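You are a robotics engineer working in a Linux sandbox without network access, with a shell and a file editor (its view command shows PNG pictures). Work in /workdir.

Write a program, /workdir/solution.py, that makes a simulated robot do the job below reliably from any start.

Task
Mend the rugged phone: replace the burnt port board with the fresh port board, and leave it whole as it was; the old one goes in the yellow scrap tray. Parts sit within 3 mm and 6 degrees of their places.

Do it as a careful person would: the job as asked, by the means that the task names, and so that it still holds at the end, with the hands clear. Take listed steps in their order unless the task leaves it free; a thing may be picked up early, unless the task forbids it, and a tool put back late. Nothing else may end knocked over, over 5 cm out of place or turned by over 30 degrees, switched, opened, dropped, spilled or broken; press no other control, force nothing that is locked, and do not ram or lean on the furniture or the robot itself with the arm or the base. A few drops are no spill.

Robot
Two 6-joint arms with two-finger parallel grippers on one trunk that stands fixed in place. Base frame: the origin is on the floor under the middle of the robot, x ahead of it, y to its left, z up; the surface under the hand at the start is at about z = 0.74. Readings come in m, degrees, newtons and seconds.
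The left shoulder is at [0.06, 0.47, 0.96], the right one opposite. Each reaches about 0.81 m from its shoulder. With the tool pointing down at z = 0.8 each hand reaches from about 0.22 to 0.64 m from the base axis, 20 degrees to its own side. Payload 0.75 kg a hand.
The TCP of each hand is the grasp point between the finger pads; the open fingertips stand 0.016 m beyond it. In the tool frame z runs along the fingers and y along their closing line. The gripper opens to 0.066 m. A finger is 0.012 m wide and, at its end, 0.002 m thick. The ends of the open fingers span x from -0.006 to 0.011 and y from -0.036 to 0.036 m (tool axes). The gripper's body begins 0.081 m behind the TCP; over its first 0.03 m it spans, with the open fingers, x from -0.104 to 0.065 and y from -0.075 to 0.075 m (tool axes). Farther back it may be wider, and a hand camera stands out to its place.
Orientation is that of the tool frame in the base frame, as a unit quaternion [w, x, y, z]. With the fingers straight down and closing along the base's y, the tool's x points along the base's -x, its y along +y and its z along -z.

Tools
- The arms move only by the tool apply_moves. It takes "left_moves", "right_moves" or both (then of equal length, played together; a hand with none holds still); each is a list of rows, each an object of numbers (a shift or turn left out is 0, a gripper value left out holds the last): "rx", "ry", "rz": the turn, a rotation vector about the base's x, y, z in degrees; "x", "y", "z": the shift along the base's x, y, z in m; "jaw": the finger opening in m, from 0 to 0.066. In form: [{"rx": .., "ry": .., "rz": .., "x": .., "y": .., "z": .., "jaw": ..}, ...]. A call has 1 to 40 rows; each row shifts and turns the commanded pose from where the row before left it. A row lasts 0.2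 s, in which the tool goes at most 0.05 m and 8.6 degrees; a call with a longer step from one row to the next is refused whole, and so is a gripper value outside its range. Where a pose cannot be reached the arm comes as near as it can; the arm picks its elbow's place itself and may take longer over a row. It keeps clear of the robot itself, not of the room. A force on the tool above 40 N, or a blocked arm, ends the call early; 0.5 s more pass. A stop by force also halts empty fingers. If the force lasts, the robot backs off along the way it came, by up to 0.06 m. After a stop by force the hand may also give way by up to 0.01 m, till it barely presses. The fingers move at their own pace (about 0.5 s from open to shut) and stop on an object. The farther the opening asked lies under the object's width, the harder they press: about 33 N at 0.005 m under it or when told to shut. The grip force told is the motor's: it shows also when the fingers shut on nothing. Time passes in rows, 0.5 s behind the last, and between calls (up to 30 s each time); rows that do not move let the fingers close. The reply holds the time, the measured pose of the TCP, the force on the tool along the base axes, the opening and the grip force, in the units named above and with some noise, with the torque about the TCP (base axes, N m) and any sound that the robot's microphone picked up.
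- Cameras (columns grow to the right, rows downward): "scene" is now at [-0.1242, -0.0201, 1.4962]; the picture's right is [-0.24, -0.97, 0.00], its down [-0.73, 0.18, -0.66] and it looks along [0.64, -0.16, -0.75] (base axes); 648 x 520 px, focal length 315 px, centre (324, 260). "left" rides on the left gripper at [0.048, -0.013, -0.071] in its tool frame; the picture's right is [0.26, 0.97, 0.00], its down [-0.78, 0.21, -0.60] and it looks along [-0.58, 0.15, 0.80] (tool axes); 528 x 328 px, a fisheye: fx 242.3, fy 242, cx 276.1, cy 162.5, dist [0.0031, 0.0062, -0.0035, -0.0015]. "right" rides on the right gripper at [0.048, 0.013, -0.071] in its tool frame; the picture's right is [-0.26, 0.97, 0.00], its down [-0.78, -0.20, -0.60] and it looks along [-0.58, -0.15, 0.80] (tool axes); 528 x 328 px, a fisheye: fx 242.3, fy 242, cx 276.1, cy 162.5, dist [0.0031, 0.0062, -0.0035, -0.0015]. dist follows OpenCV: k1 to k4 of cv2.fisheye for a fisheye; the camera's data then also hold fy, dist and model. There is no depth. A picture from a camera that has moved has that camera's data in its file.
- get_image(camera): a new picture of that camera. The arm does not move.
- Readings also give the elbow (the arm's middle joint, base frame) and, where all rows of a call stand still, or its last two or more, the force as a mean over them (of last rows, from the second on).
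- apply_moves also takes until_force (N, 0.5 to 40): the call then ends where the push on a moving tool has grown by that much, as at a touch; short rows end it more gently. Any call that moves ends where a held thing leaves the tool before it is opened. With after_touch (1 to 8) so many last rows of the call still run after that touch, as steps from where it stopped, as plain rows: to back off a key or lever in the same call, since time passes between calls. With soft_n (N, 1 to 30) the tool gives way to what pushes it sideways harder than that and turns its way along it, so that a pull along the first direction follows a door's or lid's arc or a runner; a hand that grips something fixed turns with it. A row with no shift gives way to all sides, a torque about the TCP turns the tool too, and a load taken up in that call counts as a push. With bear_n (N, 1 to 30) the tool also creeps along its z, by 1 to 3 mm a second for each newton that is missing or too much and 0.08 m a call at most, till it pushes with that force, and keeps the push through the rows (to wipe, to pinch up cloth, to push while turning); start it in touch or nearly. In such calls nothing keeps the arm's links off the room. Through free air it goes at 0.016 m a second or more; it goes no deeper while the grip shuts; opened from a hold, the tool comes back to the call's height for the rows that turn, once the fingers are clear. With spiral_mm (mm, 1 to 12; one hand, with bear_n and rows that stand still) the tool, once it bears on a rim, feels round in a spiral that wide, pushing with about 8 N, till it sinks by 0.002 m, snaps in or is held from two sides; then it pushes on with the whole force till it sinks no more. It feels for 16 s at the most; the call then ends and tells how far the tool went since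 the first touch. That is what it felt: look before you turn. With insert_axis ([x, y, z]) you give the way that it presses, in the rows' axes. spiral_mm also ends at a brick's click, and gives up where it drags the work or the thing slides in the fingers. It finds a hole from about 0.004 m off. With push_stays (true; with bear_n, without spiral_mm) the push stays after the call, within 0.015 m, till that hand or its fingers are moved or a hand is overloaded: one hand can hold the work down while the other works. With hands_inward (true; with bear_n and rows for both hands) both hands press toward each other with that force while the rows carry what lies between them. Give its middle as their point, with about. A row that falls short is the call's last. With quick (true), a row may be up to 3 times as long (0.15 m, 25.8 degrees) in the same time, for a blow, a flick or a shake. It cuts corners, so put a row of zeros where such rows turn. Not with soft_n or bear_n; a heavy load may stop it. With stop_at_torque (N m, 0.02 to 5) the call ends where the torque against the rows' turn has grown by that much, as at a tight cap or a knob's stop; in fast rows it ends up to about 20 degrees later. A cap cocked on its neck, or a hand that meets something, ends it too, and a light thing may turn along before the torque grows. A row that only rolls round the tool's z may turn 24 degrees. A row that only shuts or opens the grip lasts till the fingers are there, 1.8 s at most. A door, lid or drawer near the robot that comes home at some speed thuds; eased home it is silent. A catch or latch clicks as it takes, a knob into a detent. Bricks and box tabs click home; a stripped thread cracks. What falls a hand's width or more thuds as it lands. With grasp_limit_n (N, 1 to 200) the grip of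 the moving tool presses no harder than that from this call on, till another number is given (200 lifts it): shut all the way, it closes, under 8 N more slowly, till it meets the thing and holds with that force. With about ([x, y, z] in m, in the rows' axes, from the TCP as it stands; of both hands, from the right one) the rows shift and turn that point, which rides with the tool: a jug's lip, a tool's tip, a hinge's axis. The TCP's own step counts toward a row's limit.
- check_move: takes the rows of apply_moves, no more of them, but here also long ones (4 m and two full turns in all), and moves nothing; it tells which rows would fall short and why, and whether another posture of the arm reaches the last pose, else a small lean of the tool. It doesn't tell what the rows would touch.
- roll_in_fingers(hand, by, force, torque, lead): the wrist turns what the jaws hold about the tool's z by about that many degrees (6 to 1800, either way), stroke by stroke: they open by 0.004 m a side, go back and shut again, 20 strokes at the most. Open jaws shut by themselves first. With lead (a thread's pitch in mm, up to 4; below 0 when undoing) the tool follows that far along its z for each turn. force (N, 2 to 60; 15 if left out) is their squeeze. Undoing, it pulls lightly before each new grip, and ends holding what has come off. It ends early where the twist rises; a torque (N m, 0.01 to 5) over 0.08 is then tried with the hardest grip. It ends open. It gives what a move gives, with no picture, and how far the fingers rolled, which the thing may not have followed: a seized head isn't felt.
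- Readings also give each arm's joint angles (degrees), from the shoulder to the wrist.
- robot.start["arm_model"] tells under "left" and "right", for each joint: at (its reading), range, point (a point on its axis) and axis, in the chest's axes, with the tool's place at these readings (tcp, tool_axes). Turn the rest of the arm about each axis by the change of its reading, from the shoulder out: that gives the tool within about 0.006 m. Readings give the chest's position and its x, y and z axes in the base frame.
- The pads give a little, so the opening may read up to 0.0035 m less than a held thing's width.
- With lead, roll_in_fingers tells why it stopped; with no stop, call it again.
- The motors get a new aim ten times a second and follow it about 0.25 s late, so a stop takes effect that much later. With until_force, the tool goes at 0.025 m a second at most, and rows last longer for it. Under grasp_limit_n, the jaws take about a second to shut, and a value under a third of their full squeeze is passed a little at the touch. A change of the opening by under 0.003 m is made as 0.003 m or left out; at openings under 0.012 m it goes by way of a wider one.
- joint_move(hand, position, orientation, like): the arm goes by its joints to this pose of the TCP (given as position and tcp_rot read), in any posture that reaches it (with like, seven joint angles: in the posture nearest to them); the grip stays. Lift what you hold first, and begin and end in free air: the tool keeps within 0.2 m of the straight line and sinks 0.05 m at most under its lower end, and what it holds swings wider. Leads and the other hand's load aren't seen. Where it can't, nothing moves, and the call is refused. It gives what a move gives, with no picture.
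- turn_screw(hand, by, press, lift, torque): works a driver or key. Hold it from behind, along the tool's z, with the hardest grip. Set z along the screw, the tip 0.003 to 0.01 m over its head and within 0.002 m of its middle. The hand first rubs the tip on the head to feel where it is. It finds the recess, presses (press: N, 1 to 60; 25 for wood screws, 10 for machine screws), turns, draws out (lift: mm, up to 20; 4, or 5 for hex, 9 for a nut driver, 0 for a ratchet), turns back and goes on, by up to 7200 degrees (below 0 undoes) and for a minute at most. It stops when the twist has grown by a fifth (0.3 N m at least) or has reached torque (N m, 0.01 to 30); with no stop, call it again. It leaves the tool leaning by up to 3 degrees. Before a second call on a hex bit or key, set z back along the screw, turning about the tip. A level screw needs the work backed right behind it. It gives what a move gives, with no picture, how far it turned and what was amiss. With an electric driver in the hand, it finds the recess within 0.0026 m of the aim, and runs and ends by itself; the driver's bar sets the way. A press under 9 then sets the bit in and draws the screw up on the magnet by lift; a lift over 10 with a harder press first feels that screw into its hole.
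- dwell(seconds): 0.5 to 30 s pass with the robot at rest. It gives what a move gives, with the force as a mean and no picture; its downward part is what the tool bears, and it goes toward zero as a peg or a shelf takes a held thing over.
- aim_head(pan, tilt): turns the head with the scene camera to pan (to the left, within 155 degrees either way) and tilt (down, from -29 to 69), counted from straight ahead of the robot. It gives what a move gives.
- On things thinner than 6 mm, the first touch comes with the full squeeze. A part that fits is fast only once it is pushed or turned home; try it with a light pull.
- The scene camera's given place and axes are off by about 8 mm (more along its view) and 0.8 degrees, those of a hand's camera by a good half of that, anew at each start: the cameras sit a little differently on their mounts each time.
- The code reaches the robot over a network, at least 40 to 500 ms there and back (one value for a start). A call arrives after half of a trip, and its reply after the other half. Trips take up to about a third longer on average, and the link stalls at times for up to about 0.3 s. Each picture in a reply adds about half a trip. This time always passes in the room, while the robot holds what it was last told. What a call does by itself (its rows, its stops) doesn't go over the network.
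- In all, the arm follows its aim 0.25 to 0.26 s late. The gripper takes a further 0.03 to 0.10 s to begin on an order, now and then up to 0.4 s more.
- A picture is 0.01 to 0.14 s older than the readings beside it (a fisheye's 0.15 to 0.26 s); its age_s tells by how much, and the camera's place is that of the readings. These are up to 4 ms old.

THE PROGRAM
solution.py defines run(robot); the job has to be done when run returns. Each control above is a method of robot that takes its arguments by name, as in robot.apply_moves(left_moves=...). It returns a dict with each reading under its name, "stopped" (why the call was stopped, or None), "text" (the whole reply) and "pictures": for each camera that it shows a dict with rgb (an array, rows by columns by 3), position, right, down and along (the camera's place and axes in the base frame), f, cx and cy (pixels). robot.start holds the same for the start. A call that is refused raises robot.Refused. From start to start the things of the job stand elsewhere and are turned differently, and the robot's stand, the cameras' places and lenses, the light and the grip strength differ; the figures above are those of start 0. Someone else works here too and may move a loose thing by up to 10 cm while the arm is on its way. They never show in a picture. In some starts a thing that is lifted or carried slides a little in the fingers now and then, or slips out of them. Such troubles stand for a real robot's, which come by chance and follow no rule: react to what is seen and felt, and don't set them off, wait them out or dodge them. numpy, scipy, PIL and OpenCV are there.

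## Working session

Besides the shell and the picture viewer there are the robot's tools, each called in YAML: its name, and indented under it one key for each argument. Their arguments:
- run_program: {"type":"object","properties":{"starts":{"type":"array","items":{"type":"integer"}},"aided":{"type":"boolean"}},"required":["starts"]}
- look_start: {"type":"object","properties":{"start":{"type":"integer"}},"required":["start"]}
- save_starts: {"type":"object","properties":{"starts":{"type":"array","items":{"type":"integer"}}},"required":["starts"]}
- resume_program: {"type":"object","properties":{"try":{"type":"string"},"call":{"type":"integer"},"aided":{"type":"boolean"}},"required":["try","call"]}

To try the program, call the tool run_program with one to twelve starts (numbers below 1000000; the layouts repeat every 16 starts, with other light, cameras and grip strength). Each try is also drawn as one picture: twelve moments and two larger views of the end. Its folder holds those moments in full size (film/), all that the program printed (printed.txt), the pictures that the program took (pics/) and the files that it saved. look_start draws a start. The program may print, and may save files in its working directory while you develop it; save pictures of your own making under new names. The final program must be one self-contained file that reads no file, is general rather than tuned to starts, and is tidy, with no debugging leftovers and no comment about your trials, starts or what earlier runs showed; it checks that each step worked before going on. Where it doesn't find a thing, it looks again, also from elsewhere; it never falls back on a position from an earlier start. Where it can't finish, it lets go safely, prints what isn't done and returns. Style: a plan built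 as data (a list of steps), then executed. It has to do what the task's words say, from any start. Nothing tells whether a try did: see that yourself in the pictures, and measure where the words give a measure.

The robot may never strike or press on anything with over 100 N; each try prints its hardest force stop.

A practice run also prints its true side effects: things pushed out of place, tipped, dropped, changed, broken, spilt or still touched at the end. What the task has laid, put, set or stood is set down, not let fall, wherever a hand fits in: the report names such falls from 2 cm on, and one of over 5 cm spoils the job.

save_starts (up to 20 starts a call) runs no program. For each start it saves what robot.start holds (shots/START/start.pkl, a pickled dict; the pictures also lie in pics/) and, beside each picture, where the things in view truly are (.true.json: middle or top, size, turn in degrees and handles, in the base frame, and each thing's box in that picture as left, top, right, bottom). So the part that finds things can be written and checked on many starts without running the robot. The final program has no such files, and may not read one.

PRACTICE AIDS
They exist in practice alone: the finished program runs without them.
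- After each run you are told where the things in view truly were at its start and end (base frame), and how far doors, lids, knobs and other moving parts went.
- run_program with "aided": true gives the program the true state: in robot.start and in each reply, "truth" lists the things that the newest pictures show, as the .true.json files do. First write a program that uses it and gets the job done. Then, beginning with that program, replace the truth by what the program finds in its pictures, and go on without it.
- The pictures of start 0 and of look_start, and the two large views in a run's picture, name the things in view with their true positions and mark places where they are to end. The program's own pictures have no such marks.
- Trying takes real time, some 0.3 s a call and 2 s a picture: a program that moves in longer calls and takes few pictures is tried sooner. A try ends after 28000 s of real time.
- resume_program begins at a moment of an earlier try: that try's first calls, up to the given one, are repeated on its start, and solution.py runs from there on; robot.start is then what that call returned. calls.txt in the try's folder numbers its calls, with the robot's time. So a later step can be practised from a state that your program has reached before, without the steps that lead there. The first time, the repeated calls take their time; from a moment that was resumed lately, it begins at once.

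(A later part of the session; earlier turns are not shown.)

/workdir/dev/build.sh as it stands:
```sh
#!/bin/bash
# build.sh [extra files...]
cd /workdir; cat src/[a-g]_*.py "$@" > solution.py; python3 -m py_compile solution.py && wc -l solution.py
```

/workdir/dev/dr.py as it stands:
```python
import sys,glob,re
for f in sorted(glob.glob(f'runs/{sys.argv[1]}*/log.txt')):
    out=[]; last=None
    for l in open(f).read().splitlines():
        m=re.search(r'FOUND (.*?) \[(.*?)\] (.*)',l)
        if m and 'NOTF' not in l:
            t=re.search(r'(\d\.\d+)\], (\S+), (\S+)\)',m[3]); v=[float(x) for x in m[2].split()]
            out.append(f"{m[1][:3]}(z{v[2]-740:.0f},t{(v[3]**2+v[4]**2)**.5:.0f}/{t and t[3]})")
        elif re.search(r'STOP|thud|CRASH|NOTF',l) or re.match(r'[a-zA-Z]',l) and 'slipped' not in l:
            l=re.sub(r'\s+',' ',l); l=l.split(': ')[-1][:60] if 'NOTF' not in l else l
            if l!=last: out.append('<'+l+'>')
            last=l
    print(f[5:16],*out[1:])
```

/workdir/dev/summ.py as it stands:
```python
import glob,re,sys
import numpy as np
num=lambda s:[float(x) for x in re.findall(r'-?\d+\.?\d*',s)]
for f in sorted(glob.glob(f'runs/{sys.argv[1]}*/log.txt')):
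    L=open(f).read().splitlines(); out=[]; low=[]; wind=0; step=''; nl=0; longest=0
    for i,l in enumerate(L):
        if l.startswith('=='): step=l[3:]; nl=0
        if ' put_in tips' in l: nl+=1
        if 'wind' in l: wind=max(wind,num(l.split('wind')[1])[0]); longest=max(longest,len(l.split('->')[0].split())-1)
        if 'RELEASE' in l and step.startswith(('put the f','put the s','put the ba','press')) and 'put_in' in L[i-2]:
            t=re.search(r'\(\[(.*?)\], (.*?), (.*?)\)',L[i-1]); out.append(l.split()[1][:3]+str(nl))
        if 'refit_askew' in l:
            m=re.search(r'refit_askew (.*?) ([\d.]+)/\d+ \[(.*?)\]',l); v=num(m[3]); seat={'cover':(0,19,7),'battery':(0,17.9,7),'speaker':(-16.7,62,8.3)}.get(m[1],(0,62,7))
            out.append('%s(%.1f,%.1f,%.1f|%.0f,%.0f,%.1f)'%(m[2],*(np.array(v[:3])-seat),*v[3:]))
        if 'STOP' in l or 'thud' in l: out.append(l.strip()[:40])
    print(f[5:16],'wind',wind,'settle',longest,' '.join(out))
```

run_program:
  starts: [8,9,10,12,13,14]
  aided: true

```text
start 8: the program ran to its end; ended at 664 s after 515 calls; force stops 0; side effects: none; picture: runs/048_start8/film.png
truly, at the start (base frame, m): fresh port board middle [0.374, -0.074, 0.756], turned -177.0 degrees; orange back cover middle [0.5, -0.116, 0.768], turned 180.0 degrees; yellow scrap tray top [0.35, -0.205, 0.744], turned -180.0 degrees; leaflet middle [0.497, -0.483, 0.873], turned 176.0 degrees; yellow scrap tray middle [0.35, -0.205, 0.752], turned -180.0 degrees; board rest middle [0.374, -0.074, 0.746], turned -177.0 degrees; rugged phone middle [0.5, -0.135, 0.759], turned 180.0 degrees
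truly, at the end (base frame, m): fresh port board middle [0.5, -0.073, 0.761], turned -180.0 degrees; orange back cover middle [0.5, -0.116, 0.768], turned -180.0 degrees; burnt port board middle [0.349, -0.207, 0.748], turned 179.0 degrees; yellow scrap tray top [0.35, -0.206, 0.744], turned 179.0 degrees; board rest middle [0.374, -0.074, 0.746], turned -177.0 degrees; yellow scrap tray middle [0.35, -0.206, 0.752], turned 179.0 degrees; rugged phone middle [0.5, -0.135, 0.759], turned -180.0 degrees; leaflet middle [0.497, -0.483, 0.873], turned 176.0 degrees
take the cover off: the cover slipped out of the fingers
take the battery out: the battery slipped out of the fingers
take the speaker out: the speaker slipped out of the fingers
put the fresh board in: the fresh board slipped out of the fingers
put the speaker back: the speaker slipped out of the fingers
put the battery back: the battery slipped out of the fingers
press the cover home: the cover slipped out of the fingers
The phone is mended, and the burnt board lies in the tray.

start 9: the program ran to its end; ended at 807 s after 637 calls; force stops 0; side effects: none; picture: runs/048_start9/film.png
truly, at the start (base frame, m): fresh port board middle [0.345, -0.08, 0.756], turned 170.0 degrees; orange back cover middle [0.5, -0.116, 0.768], turned 180.0 degrees; yellow scrap tray top [0.35, -0.205, 0.744], turned -180.0 degrees; board rest middle [0.345, -0.08, 0.746], turned 170.0 degrees; rugged phone middle [0.5, -0.135, 0.759], turned 180.0 degrees; leaflet middle [0.543, -0.436, 0.873], turned 162.0 degrees; yellow scrap tray middle [0.35, -0.205, 0.752], turned -180.0 degrees
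truly, at the end (base frame, m): fresh port board middle [0.501, -0.072, 0.761], turned -180.0 degrees; orange back cover middle [0.5, -0.115, 0.768], turned 180.0 degrees; burnt port board middle [0.348, -0.204, 0.748], turned 179.0 degrees; yellow scrap tray top [0.35, -0.205, 0.744], turned -180.0 degrees; board rest middle [0.345, -0.08, 0.746], turned 170.0 degrees; yellow scrap tray middle [0.35, -0.205, 0.752], turned -180.0 degrees; rugged phone middle [0.5, -0.135, 0.759], turned 180.0 degrees; leaflet middle [0.543, -0.436, 0.873], turned 162.0 degrees
take the cover off: the cover slipped out of the fingers
take the battery out: the battery slipped out of the fingers
take the speaker out: the speaker slipped out of the fingers
put the burnt board in the tray: the burnt board slipped out of the fingers
put the fresh board in: the fresh board slipped out of the fingers
put the speaker back: the speaker slipped out of the fingers
put the battery back: the battery slipped out of the fingers
press the cover home: the arm was stopped (injected)
press the cover home: the cover doesn't come to rest over its seat
The phone is mended, and the burnt board lies in the tray.

start 10: the program ran to its end; ended at 697 s after 432 calls; force stops 0; side effects: none; picture: runs/048_start10/film.png
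truly, at the start (base frame, m): fresh port board middle [0.32, -0.049, 0.756], turned 169.0 degrees; orange back cover middle [0.5, -0.116, 0.768], turned 180.0 degrees; yellow scrap tray top [0.374, -0.181, 0.744], turned 112.0 degrees; leaflet middle [0.511, -0.468, 0.873], turned 178.0 degrees; board rest middle [0.32, -0.049, 0.746], turned 169.0 degrees; yellow scrap tray middle [0.374, -0.181, 0.752], turned 112.0 degrees; rugged phone middle [0.5, -0.135, 0.759], turned 180.0 degrees
truly, at the end (base frame, m): fresh port board middle [0.5, -0.074, 0.761], turned 180.0 degrees; speaker module middle [0.484, -0.073, 0.762], turned 1.0 degrees; large battery middle [0.464, -0.284, 0.745], turned 104.0 degrees; orange back cover middle [0.598, -0.265, 0.751], turned 149.0 degrees; burnt port board middle [0.374, -0.182, 0.748], turned 112.0 degrees; yellow scrap tray top [0.372, -0.183, 0.744], turned 112.0 degrees; board rest middle [0.32, -0.049, 0.746], turned 169.0 degrees; yellow scrap tray middle [0.372, -0.183, 0.752], turned 112.0 degrees; rugged phone middle [0.5, -0.135, 0.759], turned -180.0 degrees; leaflet middle [0.511, -0.468, 0.873], turned 178.0 degrees
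take the cover off: the cover slipped out of the fingers
take the battery out: the battery slipped out of the fingers
put the burnt board in the tray: the burnt board slipped out of the fingers
put the fresh board in: the arm was stopped (injected)
put the speaker back: the speaker slipped out of the fingers
put the speaker back: the speaker doesn't show in its seat
Traceback (most recent call last):
  File "solution.py", line 1608, in _find
    try: body=old(j,name)
              ~~~^^^^^^^^
  File "solution.py",
DEV CRASH ))
                                                                ~^^^^^^^^^^^^^^^^^
  File "solution.py", line 1611, in _find
    if 'found' in str(t): raise SystemError('stop')
                          ^^^^^^^^^^^^^^^^^^^^^^^^^
SystemError: stop

start 12: the program ran to its end; ended at 966 s after 637 calls; force stops 0; side effects: none; picture: runs/048_start12/film.png
truly, at the start (base frame, m): fresh port board middle [0.344, -0.02, 0.756], turned 169.0 degrees; orange back cover middle [0.5, -0.116, 0.768], turned 180.0 degrees; yellow scrap tray top [0.35, -0.205, 0.744], turned -180.0 degrees; board rest middle [0.344, -0.02, 0.746], turned 169.0 degrees; yellow scrap tray middle [0.35, -0.205, 0.752], turned -180.0 degrees; leaflet middle [0.544, -0.433, 0.873], turned -174.0 degrees; rugged phone middle [0.5, -0.135, 0.759], turned 180.0 degrees
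truly, at the end (base frame, m): fresh port board middle [0.5, -0.073, 0.761], turned -180.0 degrees; orange back cover middle [0.5, -0.115, 0.768], turned -180.0 degrees; burnt port board middle [0.348, -0.204, 0.748], turned -179.0 degrees; yellow scrap tray top [0.35, -0.205, 0.744], turned 180.0 degrees; yellow scrap tray middle [0.35, -0.205, 0.752], turned 180.0 degrees; board rest middle [0.344, -0.02, 0.746], turned 169.0 degrees; rugged phone middle [0.5, -0.135, 0.759], turned -180.0 degrees; leaflet middle [0.544, -0.433, 0.873], turned -174.0 degrees
take the battery out: the battery slipped out of the fingers
take the speaker out: the speaker slipped out of the fingers
put the burnt board in the tray: the burnt board slipped out of the fingers
put the fresh board in: the fresh board slipped out of the fingers
put the speaker back: the speaker slipped out of the fingers
put the speaker back: the speaker isn't where it was
put the speaker back: the speaker isn't in its seat
press the cover home: the cover slipped out of the fingers
The phone is mended, and the burnt board lies in the tray.

start 13: the program ran to its end; ended at 696 s after 529 calls; force stops 0; side effects: none; picture: runs/048_start13/film.png
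truly, at the start (base frame, m): fresh port board middle [0.333, -0.074, 0.756], turned 155.0 degrees; orange back cover middle [0.5, -0.166, 0.768], turned 180.0 degrees; yellow scrap tray top [0.35, -0.255, 0.744], turned -180.0 degrees; board rest middle [0.333, -0.074, 0.746], turned 155.0 degrees; leaflet middle [0.501, -0.518, 0.873], turned 178.0 degrees; yellow scrap tray middle [0.35, -0.255, 0.752], turned -180.0 degrees; rugged phone middle [0.5, -0.185, 0.759], turned 180.0 degrees
truly, at the end (base frame, m): fresh port board middle [0.5, -0.123, 0.761], turned -180.0 degrees; orange back cover middle [0.5, -0.166, 0.768], turned -180.0 degrees; burnt port board middle [0.348, -0.257, 0.748], turned 179.0 degrees; yellow scrap tray top [0.348, -0.257, 0.744], turned 179.0 degrees; yellow scrap tray middle [0.348, -0.257, 0.752], turned 179.0 degrees; board rest middle [0.333, -0.074, 0.746], turned 155.0 degrees; rugged phone middle [0.5, -0.185, 0.759], turned -180.0 degrees; leaflet middle [0.501, -0.518, 0.873], turned 178.0 degrees
take the cover off: the cover slipped out of the fingers
take the battery out: the battery slipped out of the fingers
take the speaker out: the speaker slipped out of the fingers
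put the fresh board in: the fresh board slipped out of the fingers
put the speaker back: the speaker slipped out of the fingers
put the battery back: the battery slipped out of the fingers
The phone is mended, and the burnt board lies in the tray.

start 14: the program ran to its end; ended at 756 s after 485 calls; force stops 0; side effects: none; picture: runs/048_start14/film.png
truly, at the start (base frame, m): fresh port board middle [0.328, -0.08, 0.756], turned -174.0 degrees; orange back cover middle [0.5, -0.116, 0.768], turned 180.0 degrees; yellow scrap tray top [0.35, -0.205, 0.744], turned -180.0 degrees; leaflet middle [0.517, -0.459, 0.873], turned -179.0 degrees; yellow scrap tray middle [0.35, -0.205, 0.752], turned -180.0 degrees; board rest middle [0.328, -0.08, 0.746], turned -174.0 degrees; rugged phone middle [0.5, -0.135, 0.759], turned 180.0 degrees
truly, at the end (base frame, m): fresh port board middle [0.5, -0.074, 0.761], turned -180.0 degrees; orange back cover middle [0.5, -0.116, 0.768], turned -180.0 degrees; burnt port board middle [0.349, -0.206, 0.748], turned 180.0 degrees; yellow scrap tray top [0.35, -0.205, 0.744], turned -180.0 degrees; board rest middle [0.328, -0.08, 0.746], turned -174.0 degrees; yellow scrap tray middle [0.35, -0.205, 0.752], turned -180.0 degrees; rugged phone middle [0.5, -0.135, 0.759], turned -180.0 degrees; leaflet middle [0.517, -0.459, 0.873], turned -179.0 degrees
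take the battery out: the battery slipped out of the fingers
take the speaker out: the speaker slipped out of the fingers
put the speaker back: the arm was stopped (injected)
put the battery back: the battery slipped out of the fingers
press the cover home: the cover slipped out of the fingers
The phone is mended, and the burnt board lies in the tray.
```

```bash
cd /workdir && python3 dev/dr.py 048
```

```text
048_start10 cov(z18,t0/0) bat(z24,t8/8) bur(z0,t0/0) <the arm was stopped (injected)> spe(z0,t0/180) <the speaker doesn't show in its seat> < NOTFOUND speaker [([0.484, -0.073, 0.762], 1.0, 180)]> <Traceback (most recent call last):> <During handling of the above exception, another exception oc> <Traceback (most recent call last):> <stop>
048_start12 bat(z0,t0/0) spe(z18,t0/0) bur(z19,t14/14) fre(z12,t0/0) spe(z0,t0/0) <the speaker isn't where it was> spe(z0,t0/0) <the speaker isn't in its seat> cov(z0,t0/0) <The phone is mended, and the burnt board lies in the tray.>
048_start13 cov(z15,t23/23) bat(z19,t3/2) spe(z0,t0/0) fre(z12,t0/0) spe(z22,t6/6) bat(z8,t10/9) <The phone is mended, and the burnt board lies in the tray.>
048_start14 bat(z17,t0/0) spe(z18,t0/0) <the arm was stopped (injected)> bat(z8,t17/17) cov(z0,t0/0) <The phone is mended, and the burnt board lies in the tray.>
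048_start8/ cov(z15,t23/23) bat(z23,t11/11) spe(z0,t0/0) fre(z12,t0/0) spe(z0,t0/0) bat(z0,t0/0) cov(z0,t0/0) <The phone is mended, and the burnt board lies in the tray.>
048_start9/ cov(z25,t4/4) bat(z17,t0/0) spe(z0,t0/0) bur(z19,t14/13) fre(z3,t6/6) spe(z18,t0/0) bat(z0,t0/0) <the arm was stopped (injected)> <the cover doesn't come to rest over its seat> <The phone is mended, and the burnt board lies in the tray.>
```

```bash
cd /workdir && cp src/*.py old/src6/ && grep -B22 "isn't in its seat" runs/048_start12/log.txt | cut -c1-190 | grep -v "refit s"
```

```text
  604 #395 L116 set_down tips [-74.2 120.   47.7] dc [ 0.4 -0.4  0.4 -0.  -0.1 -0.1] hold:0.96/231 phon:0.75/610 cove:1.00/39 boar:0.93/15 batt:0.77/47 fres:0.96/120 spea:0.99/93
  608 #398 L117 take tips [-71.  119.3  45.8] dc [ 0.7 -1.1 -0.  -0.2 -0.3 -0.3] hold:0.99/219 phon:0.79/669 cove:0.81/48 boar:1.00/23 batt:0.91/93 fres:0.98/119 spea:1.00/92
  611 #400 L118 take tips [-71.2 122.6   3.7] dc [-0.4  0.4 -0.5 -0.1  0.1  0.2] hold:0.96/134 phon:0.72/410 cove:0.98/43 boar:1.00/35 fres:0.92/75 spea:0.99/92
         settle H-1.5,-1.6,-0.6,-0.1 -1.1,-1.2,0.0,-0.1 -> [-0.2 -0.1  0.6  0.   0.1 -0.1] wind 0.6
  614 #403 L119 take tips [-72.4 120.7   2.3] dc [-0.3 -0.3 -0.2 -0.1  0.  -0.1] hold:0.97/119 phon:0.74/398 cove:0.78/46 boar:1.00/40 fres:0.92/66 spea:0.99/92
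  617 #405 L120 take tips [-72.8 120.9  -3.1] dc [ 0.3  0.6  0.1  0.1 -0.1  0.1] hold:0.94/70 phon:0.69/368 cove:0.75/44 boar:1.00/41 fres:0.92/60 spea:0.99/92
         settle H-0.0,-0.2,-2.5,-0.1 H1.1,0.6,0.8,-0.1 -> [ 0.7 -0.4  0.5 -0.1 -0.  -0. ] wind 0.3
  625 #411 L121 hold tips [-74.2 119.4  -6.2] dc [-0.1 -0.1 -0.  -0.  -0.  -0.1] hold:0.97/67 phon:0.61/361 cove:0.66/47 boar:1.00/45 fres:0.87/61 spea:0.98/65
  628 #413 L122 take tips [-74.1 119.3   8.1] dc [ 0.2 -0.2  0.2  0.   0.  -0. ] spea:1.00/177 hold:0.88/149 phon:0.74/442 cove:0.86/49 boar:1.00/40 fres:0.89/84
         held [-0.9  0.1  3.8] at [-73.4 119.8   4.2   0.1   0.1  44.4] w 0.0188 [([0.427, -0.016, 0.758], -136.0, 0)]
  633 #416 L123 put_in tips [-14.7  59.1  39.2] dc [ 1.5 -0.5  0.6  0.1 -0.5 -0.1] spea:0.95/177 hold:0.68/234 phon:0.86/783 cove:1.00/34 batt:1.00/17 fres:0.65/49
         held [-0.9  0.1  3.8] at [-13.8  58.9  35.4   0.1  -0.5  -0.3] w 0.0188 [([0.486, -0.076, 0.789], 180.0, 0)]
  636 #418 L124 put_in tips [-20.7  64.6  16.8] dc [ 0.1  0.1 -0.2 -0.   0.  -0.1] spea:0.98/177 hold:0.76/274 phon:0.82/668 cove:1.00/46 fres:0.93/61
         held [-0.9  0.1  3.8] at [-19.8  64.5  12.9  -0.1   0.3   0.1] w 0.0188 [([0.48, -0.07, 0.767], 180.0, 1)]
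         settle H3.1,-2.5,-0.3,-0.1 H-2.1,-0.0,-1.0,-0.0 1.0,-1.3,-0.5,-0.2 0.1,-0.6,-0.8,-0.5 -0.0,-0.6,-0.8,-0.5 0.0,-0.5,-0.8,-0.5 -> [ 0.  -0.1 -0.5 -0.1 -0.2 -0.4] wind 0.6
  645 #425 L125 put_in tips [-17.8  62.3  16.9] dc [-0.1  0.1 -0.1  0.   0.  -0. ] spea:0.95/177 hold:0.72/260 phon:0.82/697 cove:0.97/40 fres:0.82/50
         held [-0.9  0.1  3.8] at [-16.9  62.2  13.    0.1   0.2   0.5] w 0.0188 [([0.483, -0.073, 0.767], -180.0, 0)]
         RELEASE speaker [-0.23  0.21  4.74  0.11  0.24  0.48]
  654 #430 L126 examine tips [-15.4  62.7  47.5] dc [ 0.1 -0.1  0.2  0.  -0.1  0.1] hold:0.74/292 phon:0.88/880 cove:1.00/36 fres:0.73/88
  656 #432 L127 examine tips [-56.3  42.3  47.3] dc [ 0.3 -0.1 -0.4 -0.1  0.1  0.1] hold:0.99/350 phon:0.79/755 cove:1.00/74 tray:0.71/58 batt:0.92/127 burn:0.68/22 fres:0.80/70
         refit_askew speaker 0.84/0 [-16.2  63.5  10.6   8.2  -0.1   0.1] [([0.484, -0.072, 0.764], -179.0, 9)]
put the speaker back: the speaker isn't in its seat
```

```bash
cd /workdir && dev/build.sh dev/hooks.py
```

```text
1578 solution.py
```

run_program:
  starts: [48,53,54,55,56,57,58,59,60,61,62,63]
  aided: true

```text
start 48: the program ran to its end; ended at 492 s after 291 calls; force stops 0; side effects: none; picture: runs/049_start48/film.png
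truly, at the start (base frame, m): fresh port board middle [0.36, -0.071, 0.756], turned -150.0 degrees; orange back cover middle [0.5, -0.116, 0.768], turned 180.0 degrees; yellow scrap tray top [0.35, -0.205, 0.744], turned -180.0 degrees; leaflet middle [0.529, -0.468, 0.873], turned 174.0 degrees; board rest middle [0.36, -0.071, 0.746], turned -150.0 degrees; yellow scrap tray middle [0.35, -0.205, 0.752], turned -180.0 degrees; rugged phone middle [0.5, -0.135, 0.759], turned 180.0 degrees
truly, at the end (base frame, m): fresh port board middle [0.5, -0.073, 0.761], turned -180.0 degrees; orange back cover middle [0.5, -0.116, 0.768], turned 180.0 degrees; burnt port board middle [0.349, -0.205, 0.748], turned 179.0 degrees; yellow scrap tray top [0.35, -0.205, 0.744], turned 180.0 degrees; board rest middle [0.36, -0.071, 0.746], turned -150.0 degrees; yellow scrap tray middle [0.35, -0.205, 0.752], turned 180.0 degrees; rugged phone middle [0.5, -0.135, 0.759], turned 180.0 degrees; leaflet middle [0.529, -0.468, 0.873], turned 174.0 degrees
The phone is mended, and the burnt board lies in the tray.

start 53: the program ran to its end; ended at 379 s after 277 calls; force stops 0; side effects: none; picture: runs/049_start53/film.png
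truly, at the start (base frame, m): fresh port board middle [0.331, -0.048, 0.756], turned -148.0 degrees; orange back cover middle [0.5, -0.116, 0.768], turned 180.0 degrees; yellow scrap tray top [0.35, -0.205, 0.744], turned -180.0 degrees; board rest middle [0.331, -0.048, 0.746], turned -148.0 degrees; yellow scrap tray middle [0.35, -0.205, 0.752], turned -180.0 degrees; rugged phone middle [0.5, -0.135, 0.759], turned 180.0 degrees; leaflet middle [0.522, -0.489, 0.873], turned -179.0 degrees
truly, at the end (base frame, m): fresh port board middle [0.499, -0.073, 0.761], turned 180.0 degrees; orange back cover middle [0.5, -0.116, 0.768], turned -180.0 degrees; burnt port board middle [0.349, -0.208, 0.748], turned -180.0 degrees; yellow scrap tray top [0.35, -0.208, 0.744], turned 179.0 degrees; board rest middle [0.331, -0.048, 0.746], turned -148.0 degrees; yellow scrap tray middle [0.35, -0.208, 0.752], turned 179.0 degrees; rugged phone middle [0.5, -0.135, 0.759], turned -180.0 degrees; leaflet middle [0.522, -0.489, 0.873], turned -179.0 degrees
The phone is mended, and the burnt board lies in the tray.

start 54: the program ran to its end; ended at 456 s after 293 calls; force stops 0; side effects: none; picture: runs/049_start54/film.png
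truly, at the start (base frame, m): fresh port board middle [0.357, -0.029, 0.756], turned -152.0 degrees; orange back cover middle [0.5, -0.116, 0.768], turned 180.0 degrees; yellow scrap tray top [0.35, -0.205, 0.744], turned -180.0 degrees; board rest middle [0.357, -0.029, 0.746], turned -152.0 degrees; rugged phone middle [0.5, -0.135, 0.759], turned 180.0 degrees; yellow scrap tray middle [0.35, -0.205, 0.752], turned -180.0 degrees; leaflet middle [0.492, -0.447, 0.873], turned -180.0 degrees
truly, at the end (base frame, m): fresh port board middle [0.5, -0.073, 0.761], turned 180.0 degrees; orange back cover middle [0.5, -0.115, 0.768], turned -180.0 degrees; burnt port board middle [0.348, -0.206, 0.748], turned 179.0 degrees; yellow scrap tray top [0.35, -0.205, 0.744], turned -180.0 degrees; board rest middle [0.357, -0.029, 0.746], turned -152.0 degrees; yellow scrap tray middle [0.35, -0.205, 0.752], turned -180.0 degrees; rugged phone middle [0.5, -0.135, 0.759], turned -180.0 degrees; leaflet middle [0.492, -0.447, 0.873], turned -180.0 degrees
The phone is mended, and the burnt board lies in the tray.

start 55: the program ran to its end; ended at 424 s after 289 calls; force stops 0; side effects: none; picture: runs/049_start55/film.png
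truly, at the start (base frame, m): fresh port board middle [0.329, -0.042, 0.756], turned -175.0 degrees; orange back cover middle [0.5, -0.116, 0.768], turned 180.0 degrees; yellow scrap tray top [0.35, -0.205, 0.744], turned -180.0 degrees; board rest middle [0.329, -0.042, 0.746], turned -175.0 degrees; rugged phone middle [0.5, -0.135, 0.759], turned 180.0 degrees; yellow scrap tray middle [0.35, -0.205, 0.752], turned -180.0 degrees; leaflet middle [0.536, -0.478, 0.873], turned 173.0 degrees
truly, at the end (base frame, m): fresh port board middle [0.5, -0.073, 0.761], turned -180.0 degrees; orange back cover middle [0.5, -0.116, 0.768], turned -180.0 degrees; burnt port board middle [0.349, -0.206, 0.748], turned 180.0 degrees; yellow scrap tray top [0.35, -0.205, 0.744], turned -180.0 degrees; board rest middle [0.329, -0.042, 0.746], turned -175.0 degrees; yellow scrap tray middle [0.35, -0.205, 0.752], turned -180.0 degrees; rugged phone middle [0.5, -0.135, 0.759], turned -180.0 degrees; leaflet middle [0.536, -0.478, 0.873], turned 173.0 degrees
The phone is mended, and the burnt board lies in the tray.

start 56: the program ran to its end; ended at 390 s after 295 calls; force stops 0; side effects: none; picture: runs/049_start56/film.png
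truly, at the start (base frame, m): fresh port board middle [0.374, -0.074, 0.756], turned -177.0 degrees; orange back cover middle [0.5, -0.116, 0.768], turned -180.0 degrees; yellow scrap tray top [0.35, -0.205, 0.744], turned -180.0 degrees; yellow scrap tray middle [0.35, -0.205, 0.752], turned -180.0 degrees; board rest middle [0.374, -0.074, 0.746], turned -177.0 degrees; rugged phone middle [0.5, -0.135, 0.759], turned -180.0 degrees; leaflet middle [0.497, -0.483, 0.873], turned 176.0 degrees
truly, at the end (base frame, m): fresh port board middle [0.5, -0.072, 0.761], turned -180.0 degrees; orange back cover middle [0.5, -0.115, 0.768], turned -180.0 degrees; burnt port board middle [0.349, -0.205, 0.748], turned 180.0 degrees; yellow scrap tray top [0.35, -0.205, 0.744], turned -180.0 degrees; board rest middle [0.374, -0.074, 0.746], turned -177.0 degrees; yellow scrap tray middle [0.35, -0.205, 0.752], turned -180.0 degrees; rugged phone middle [0.5, -0.134, 0.759], turned -180.0 degrees; leaflet middle [0.497, -0.483, 0.873], turned 176.0 degrees
The phone is mended, and the burnt board lies in the tray.

start 57: the simulator could not run this start; take another

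start 58: the program ran to its end; ended at 400 s after 310 calls; force stops 0; side effects: none; picture: runs/049_start58/film.png
truly, at the start (base frame, m): fresh port board middle [0.32, -0.049, 0.756], turned 169.0 degrees; orange back cover middle [0.5, -0.116, 0.768], turned 180.0 degrees; yellow scrap tray top [0.374, -0.181, 0.744], turned 112.0 degrees; leaflet middle [0.511, -0.468, 0.873], turned 178.0 degrees; board rest middle [0.32, -0.049, 0.746], turned 169.0 degrees; rugged phone middle [0.5, -0.135, 0.759], turned 180.0 degrees; yellow scrap tray middle [0.374, -0.181, 0.752], turned 112.0 degrees
truly, at the end (base frame, m): fresh port board middle [0.5, -0.072, 0.761], turned -180.0 degrees; orange back cover middle [0.5, -0.115, 0.768], turned -180.0 degrees; burnt port board middle [0.375, -0.184, 0.748], turned 112.0 degrees; yellow scrap tray top [0.374, -0.181, 0.744], turned 112.0 degrees; yellow scrap tray middle [0.374, -0.181, 0.752], turned 112.0 degrees; board rest middle [0.32, -0.049, 0.746], turned 169.0 degrees; rugged phone middle [0.5, -0.135, 0.759], turned -180.0 degrees; leaflet middle [0.511, -0.468, 0.873], turned 178.0 degrees
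The phone is mended, and the burnt board lies in the tray.

start 59: the program ran to its end; ended at 435 s after 315 calls; force stops 0; side effects: none; picture: runs/049_start59/film.png
truly, at the start (base frame, m): fresh port board middle [0.323, -0.102, 0.756], turned 168.0 degrees; orange back cover middle [0.5, -0.116, 0.768], turned 180.0 degrees; yellow scrap tray top [0.35, -0.205, 0.744], turned -180.0 degrees; board rest middle [0.323, -0.102, 0.746], turned 168.0 degrees; leaflet middle [0.501, -0.423, 0.873], turned 165.0 degrees; yellow scrap tray middle [0.35, -0.205, 0.752], turned -180.0 degrees; rugged phone middle [0.5, -0.135, 0.759], turned 180.0 degrees
truly, at the end (base frame, m): fresh port board middle [0.5, -0.073, 0.761], turned -180.0 degrees; orange back cover middle [0.5, -0.116, 0.768], turned -180.0 degrees; burnt port board middle [0.349, -0.205, 0.748], turned 179.0 degrees; yellow scrap tray top [0.35, -0.205, 0.744], turned 180.0 degrees; board rest middle [0.323, -0.102, 0.746], turned 168.0 degrees; yellow scrap tray middle [0.35, -0.205, 0.752], turned 180.0 degrees; rugged phone middle [0.5, -0.135, 0.759], turned -180.0 degrees; leaflet middle [0.501, -0.423, 0.873], turned 165.0 degrees
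The phone is mended, and the burnt board lies in the tray.

start 60: the program ran to its end; ended at 431 s after 304 calls; force stops 0; side effects: none; picture: runs/049_start60/film.png
truly, at the start (base frame, m): fresh port board middle [0.344, -0.02, 0.756], turned 169.0 degrees; orange back cover middle [0.5, -0.116, 0.768], turned 180.0 degrees; yellow scrap tray top [0.35, -0.205, 0.744], turned -180.0 degrees; leaflet middle [0.544, -0.433, 0.873], turned -174.0 degrees; yellow scrap tray middle [0.35, -0.205, 0.752], turned -180.0 degrees; rugged phone middle [0.5, -0.135, 0.759], turned 180.0 degrees; board rest middle [0.344, -0.02, 0.746], turned 169.0 degrees
truly, at the end (base frame, m): fresh port board middle [0.5, -0.073, 0.761], turned 180.0 degrees; orange back cover middle [0.5, -0.116, 0.768], turned -180.0 degrees; burnt port board middle [0.347, -0.205, 0.748], turned 179.0 degrees; yellow scrap tray top [0.35, -0.205, 0.744], turned -180.0 degrees; yellow scrap tray middle [0.35, -0.205, 0.752], turned -180.0 degrees; board rest middle [0.344, -0.02, 0.746], turned 169.0 degrees; rugged phone middle [0.5, -0.135, 0.759], turned -180.0 degrees; leaflet middle [0.544, -0.433, 0.873], turned -174.0 degrees
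The phone is mended, and the burnt board lies in the tray.

start 61: the program ran to its end; ended at 435 s after 285 calls; force stops 0; side effects: none; picture: runs/049_start61/film.png
truly, at the start (base frame, m): fresh port board middle [0.333, -0.074, 0.756], turned 155.0 degrees; orange back cover middle [0.5, -0.166, 0.768], turned 180.0 degrees; yellow scrap tray top [0.35, -0.255, 0.744], turned -180.0 degrees; board rest middle [0.333, -0.074, 0.746], turned 155.0 degrees; yellow scrap tray middle [0.35, -0.255, 0.752], turned -180.0 degrees; leaflet middle [0.501, -0.518, 0.873], turned 178.0 degrees; rugged phone middle [0.5, -0.185, 0.759], turned 180.0 degrees
truly, at the end (base frame, m): fresh port board middle [0.5, -0.123, 0.761], turned -180.0 degrees; orange back cover middle [0.5, -0.166, 0.768], turned -180.0 degrees; burnt port board middle [0.35, -0.256, 0.748], turned 179.0 degrees; yellow scrap tray top [0.35, -0.255, 0.744], turned -180.0 degrees; yellow scrap tray middle [0.35, -0.255, 0.752], turned -180.0 degrees; board rest middle [0.333, -0.074, 0.746], turned 155.0 degrees; rugged phone middle [0.5, -0.185, 0.759], turned -180.0 degrees; leaflet middle [0.501, -0.518, 0.873], turned 178.0 degrees
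The phone is mended, and the burnt board lies in the tray.

start 62: the program ran to its end; ended at 465 s after 353 calls; force stops 0; side effects: none; picture: runs/049_start62/film.png
truly, at the start (base frame, m): fresh port board middle [0.328, -0.08, 0.756], turned -174.0 degrees; orange back cover middle [0.5, -0.116, 0.768], turned 180.0 degrees; yellow scrap tray top [0.35, -0.205, 0.744], turned -180.0 degrees; board rest middle [0.328, -0.08, 0.746], turned -174.0 degrees; yellow scrap tray middle [0.35, -0.205, 0.752], turned -180.0 degrees; leaflet middle [0.517, -0.459, 0.873], turned -179.0 degrees; rugged phone middle [0.5, -0.135, 0.759], turned 180.0 degrees
truly, at the end (base frame, m): fresh port board middle [0.5, -0.073, 0.761], turned 180.0 degrees; orange back cover middle [0.5, -0.116, 0.768], turned -180.0 degrees; burnt port board middle [0.347, -0.206, 0.748], turned 179.0 degrees; yellow scrap tray top [0.35, -0.205, 0.744], turned -180.0 degrees; board rest middle [0.328, -0.08, 0.746], turned -174.0 degrees; yellow scrap tray middle [0.35, -0.205, 0.752], turned -180.0 degrees; rugged phone middle [0.5, -0.135, 0.759], turned -180.0 degrees; leaflet middle [0.517, -0.459, 0.873], turned -179.0 degrees
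take the cover off: the cover didn't come off
The phone is mended, and the burnt board lies in the tray.

start 63: the program ran to its end; ended at 395 s after 307 calls; force stops 0; side effects: none; picture: runs/049_start63/film.png
truly, at the start (base frame, m): fresh port board middle [0.343, -0.038, 0.756], turned -165.0 degrees; orange back cover middle [0.5, -0.116, 0.768], turned 180.0 degrees; yellow scrap tray top [0.35, -0.205, 0.744], turned -180.0 degrees; leaflet middle [0.52, -0.443, 0.873], turned 168.0 degrees; yellow scrap tray middle [0.35, -0.205, 0.752], turned -180.0 degrees; rugged phone middle [0.5, -0.135, 0.759], turned 180.0 degrees; board rest middle [0.343, -0.038, 0.746], turned -165.0 degrees
truly, at the end (base frame, m): fresh port board middle [0.5, -0.073, 0.761], turned -180.0 degrees; orange back cover middle [0.5, -0.115, 0.768], turned -180.0 degrees; burnt port board middle [0.35, -0.207, 0.748], turned -180.0 degrees; yellow scrap tray top [0.35, -0.208, 0.744], turned -179.0 degrees; board rest middle [0.343, -0.038, 0.746], turned -165.0 degrees; yellow scrap tray middle [0.35, -0.208, 0.752], turned -179.0 degrees; rugged phone middle [0.5, -0.135, 0.759], turned -180.0 degrees; leaflet middle [0.52, -0.443, 0.873], turned 168.0 degrees
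put the battery back: the battery isn't where it was
The phone is mended, and the burnt board lies in the tray.
```

```bash
cd /workdir && python3 dev/dr.py 049 | cut -c1-200; python3 dev/summ.py 049 | cut -c1-230
```

```text
049_start48
049_start53
049_start54
049_start55
049_start56
049_start58
049_start59
049_start60
049_start61
049_start62 <The phone is mended, and the burnt board lies in the tray.>
049_start63 <The phone is mended, and the burnt board lies in the tray.>
049_start48 wind 2.7 settle 11 0.94(-141.4,2.2,-5.0|-0,0,29.8) fre3 0.91(0.1,0.3,0.0|0,0,-0.0) spe2 0.67(-0.3,-0.3,-0.1|0,0,0.4) bat3 0.81(0.4,0.3,0.0|0,0,-0.2) cov4 0.96(-0.3,-0.7,1.3|0,1,0.2)
049_start53 wind 3.1 settle 3 0.90(-171.6,23.4,-5.0|-0,-0,32.4) fre3 0.77(-0.5,-0.3,0.1|0,-0,-0.7) spe2 0.72(-0.9,0.0,1.1|-1,-1,0.1) bat3 0.75(0.1,0.0,0.1|0,-0,-0.4) cov3 0.99(-0.7,0.1,1.2|-0,0,0.2)
049_start54 wind 1.7 settle 10 0.93(-144.9,43.2,-5.0|-0,0,28.5) fre2 0.82(-0.0,-0.3,0.1|0,-0,-0.4) spe3 0.71(-0.4,0.1,-0.1|0,0,0.1) bat3 0.87(0.2,-0.3,0.1|0,0,0.1) cov4 0.97(0.2,0.2,1.3|0,0,0.1)
049_start55 wind 1.6 settle 6 0.85(-172.2,28.7,-6.4|0,-0,5.3) fre3 0.83(0.0,-0.3,0.0|0,0,0.2) spe3 0.72(0.2,0.4,-0.1|0,0,0.3) bat3 0.81(0.2,0.5,0.1|0,0,-0.1) cov3 0.99(-0.1,0.5,1.5|0,0,0.0)
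049_start56 wind 1.7 settle 14 0.91(-126.9,-2.8,-5.0|0,0,3.5) fre3 0.84(-0.4,0.1,0.1|0,0,-0.2) spe2 0.69(0.1,0.1,-0.1|0,0,0.4) bat3 0.83(-0.2,-0.2,0.0|0,0,-0.2) cov3 0.99(-0.1,0.3,1.5|-0,0,0.0)
049_start58 wind 4.9 settle 9 0.91(-181.9,21.0,-5.0|-0,-0,-10.3) fre3 0.93(0.1,0.3,0.0|0,-0,0.2) spe3 0.72(0.5,-0.2,-0.1|0,-0,0.3) bat3 0.83(-0.3,-0.1,0.0|0,-0,0.0) cov3 0.99(-0.1,0.1,1.5|0,0,0.4)
049_start59 wind 1.8 settle 10 0.91(-178.6,-31.3,-5.0|-0,-0,-11.3) fre4 0.90(0.0,0.3,0.1|0,0,-0.1) spe3 0.77(0.0,0.5,-0.1|0,0,-0.0) bat3 0.86(-0.0,-0.1,0.0|0,0,0.2) cov3 0.99(-0.3,0.2,1.5|-0,0,0.2)
049_start60 wind 1.9 settle 11 0.88(-158.1,53.0,-5.0|-0,-0,-11.2) fre3 0.82(-0.3,-0.2,0.1|0,-0,-0.7) spe3 0.72(0.6,-0.1,-0.1|0,-0,0.2) bat3 0.86(-0.1,0.2,0.1|0,-0,0.1) cov4 0.99(-0.1,0.1,1.4|-0,0,-0.0)
049_start61 wind 1.2 settle 6 0.88(-169.1,48.4,-5.0|-0,-0,-25.2) fre3 0.89(-0.1,0.1,0.1|0,-0,-0.1) spe3 0.70(-0.2,-0.1,-0.1|0,-0,-0.1) bat4 0.85(0.0,-0.1,0.0|0,-0,0.2) cov3 0.99(-0.1,-0.2,1.4|0,0,0.1)
049_start62 wind 2.1 settle 7 0.90(-173.7,-9.8,-5.0|-0,-0,6.4) fre3 0.80(0.0,-0.3,0.1|0,0,-0.6) spe3 0.71(-0.3,-0.3,-0.1|0,0,-0.2) bat3 0.90(0.3,0.1,0.1|0,0,-0.2) cov4 1.00(-0.3,0.2,1.5|-0,0,0.2)
049_start63 wind 1.2 settle 10 0.89(-158.4,34.1,-5.0|-0,0,16.1) fre3 0.85(-0.2,-0.1,0.1|0,-0,-0.2) spe3 0.78(0.7,-0.3,-0.1|0,-0,-0.7) 0.96(-178.4,-4.9,-17.0|0,0,-90.6) bat3 0.88(-0.2,0.1,0.1|0,-0,0.1) cov3 0.99(-0.2,0.0,1.3|0,0,0.
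```

```bash
cd /workdir && ls src dev && wc -l src/*.py && cat dev/build.sh && awk 'length>120{print FILENAME": "FNR": "length}' src/*.py | head
```

```text
dev:
build.sh
dr.py
drops.py
dv.py
e1.py
e10.py
e11.py
e12.py
e13.py
e14.py
e15.py
e16.py
e17.py
e18.py
e19.py
e2.py
e20.py
e21.py
e22.py
e3.py
e4.py
e5.py
e6.py
e7.py
e8.py
e9.py
ed.py
fake.py
hooks.py
hx.py
plot.py
pops.py
replay_hold.py
sheet.py
show.sh
summ.py
t_cand.py
t_loc.py
vis0.py
xlib.py
xv.py

src:
a_geom.py
b_model.py
c_vision.py
d_arm.py
e_bench.py
f_hand.py
g_job.py
  105 src/a_geom.py
   96 src/b_model.py
  387 src/c_vision.py
  203 src/d_arm.py
  170 src/e_bench.py
  172 src/f_hand.py
  355 src/g_job.py
 1488 total
#!/bin/bash
# build.sh [extra files...]
cd /workdir; cat src/[a-g]_*.py "$@" > solution.py; python3 -m py_compile solution.py && wc -l solution.py
```

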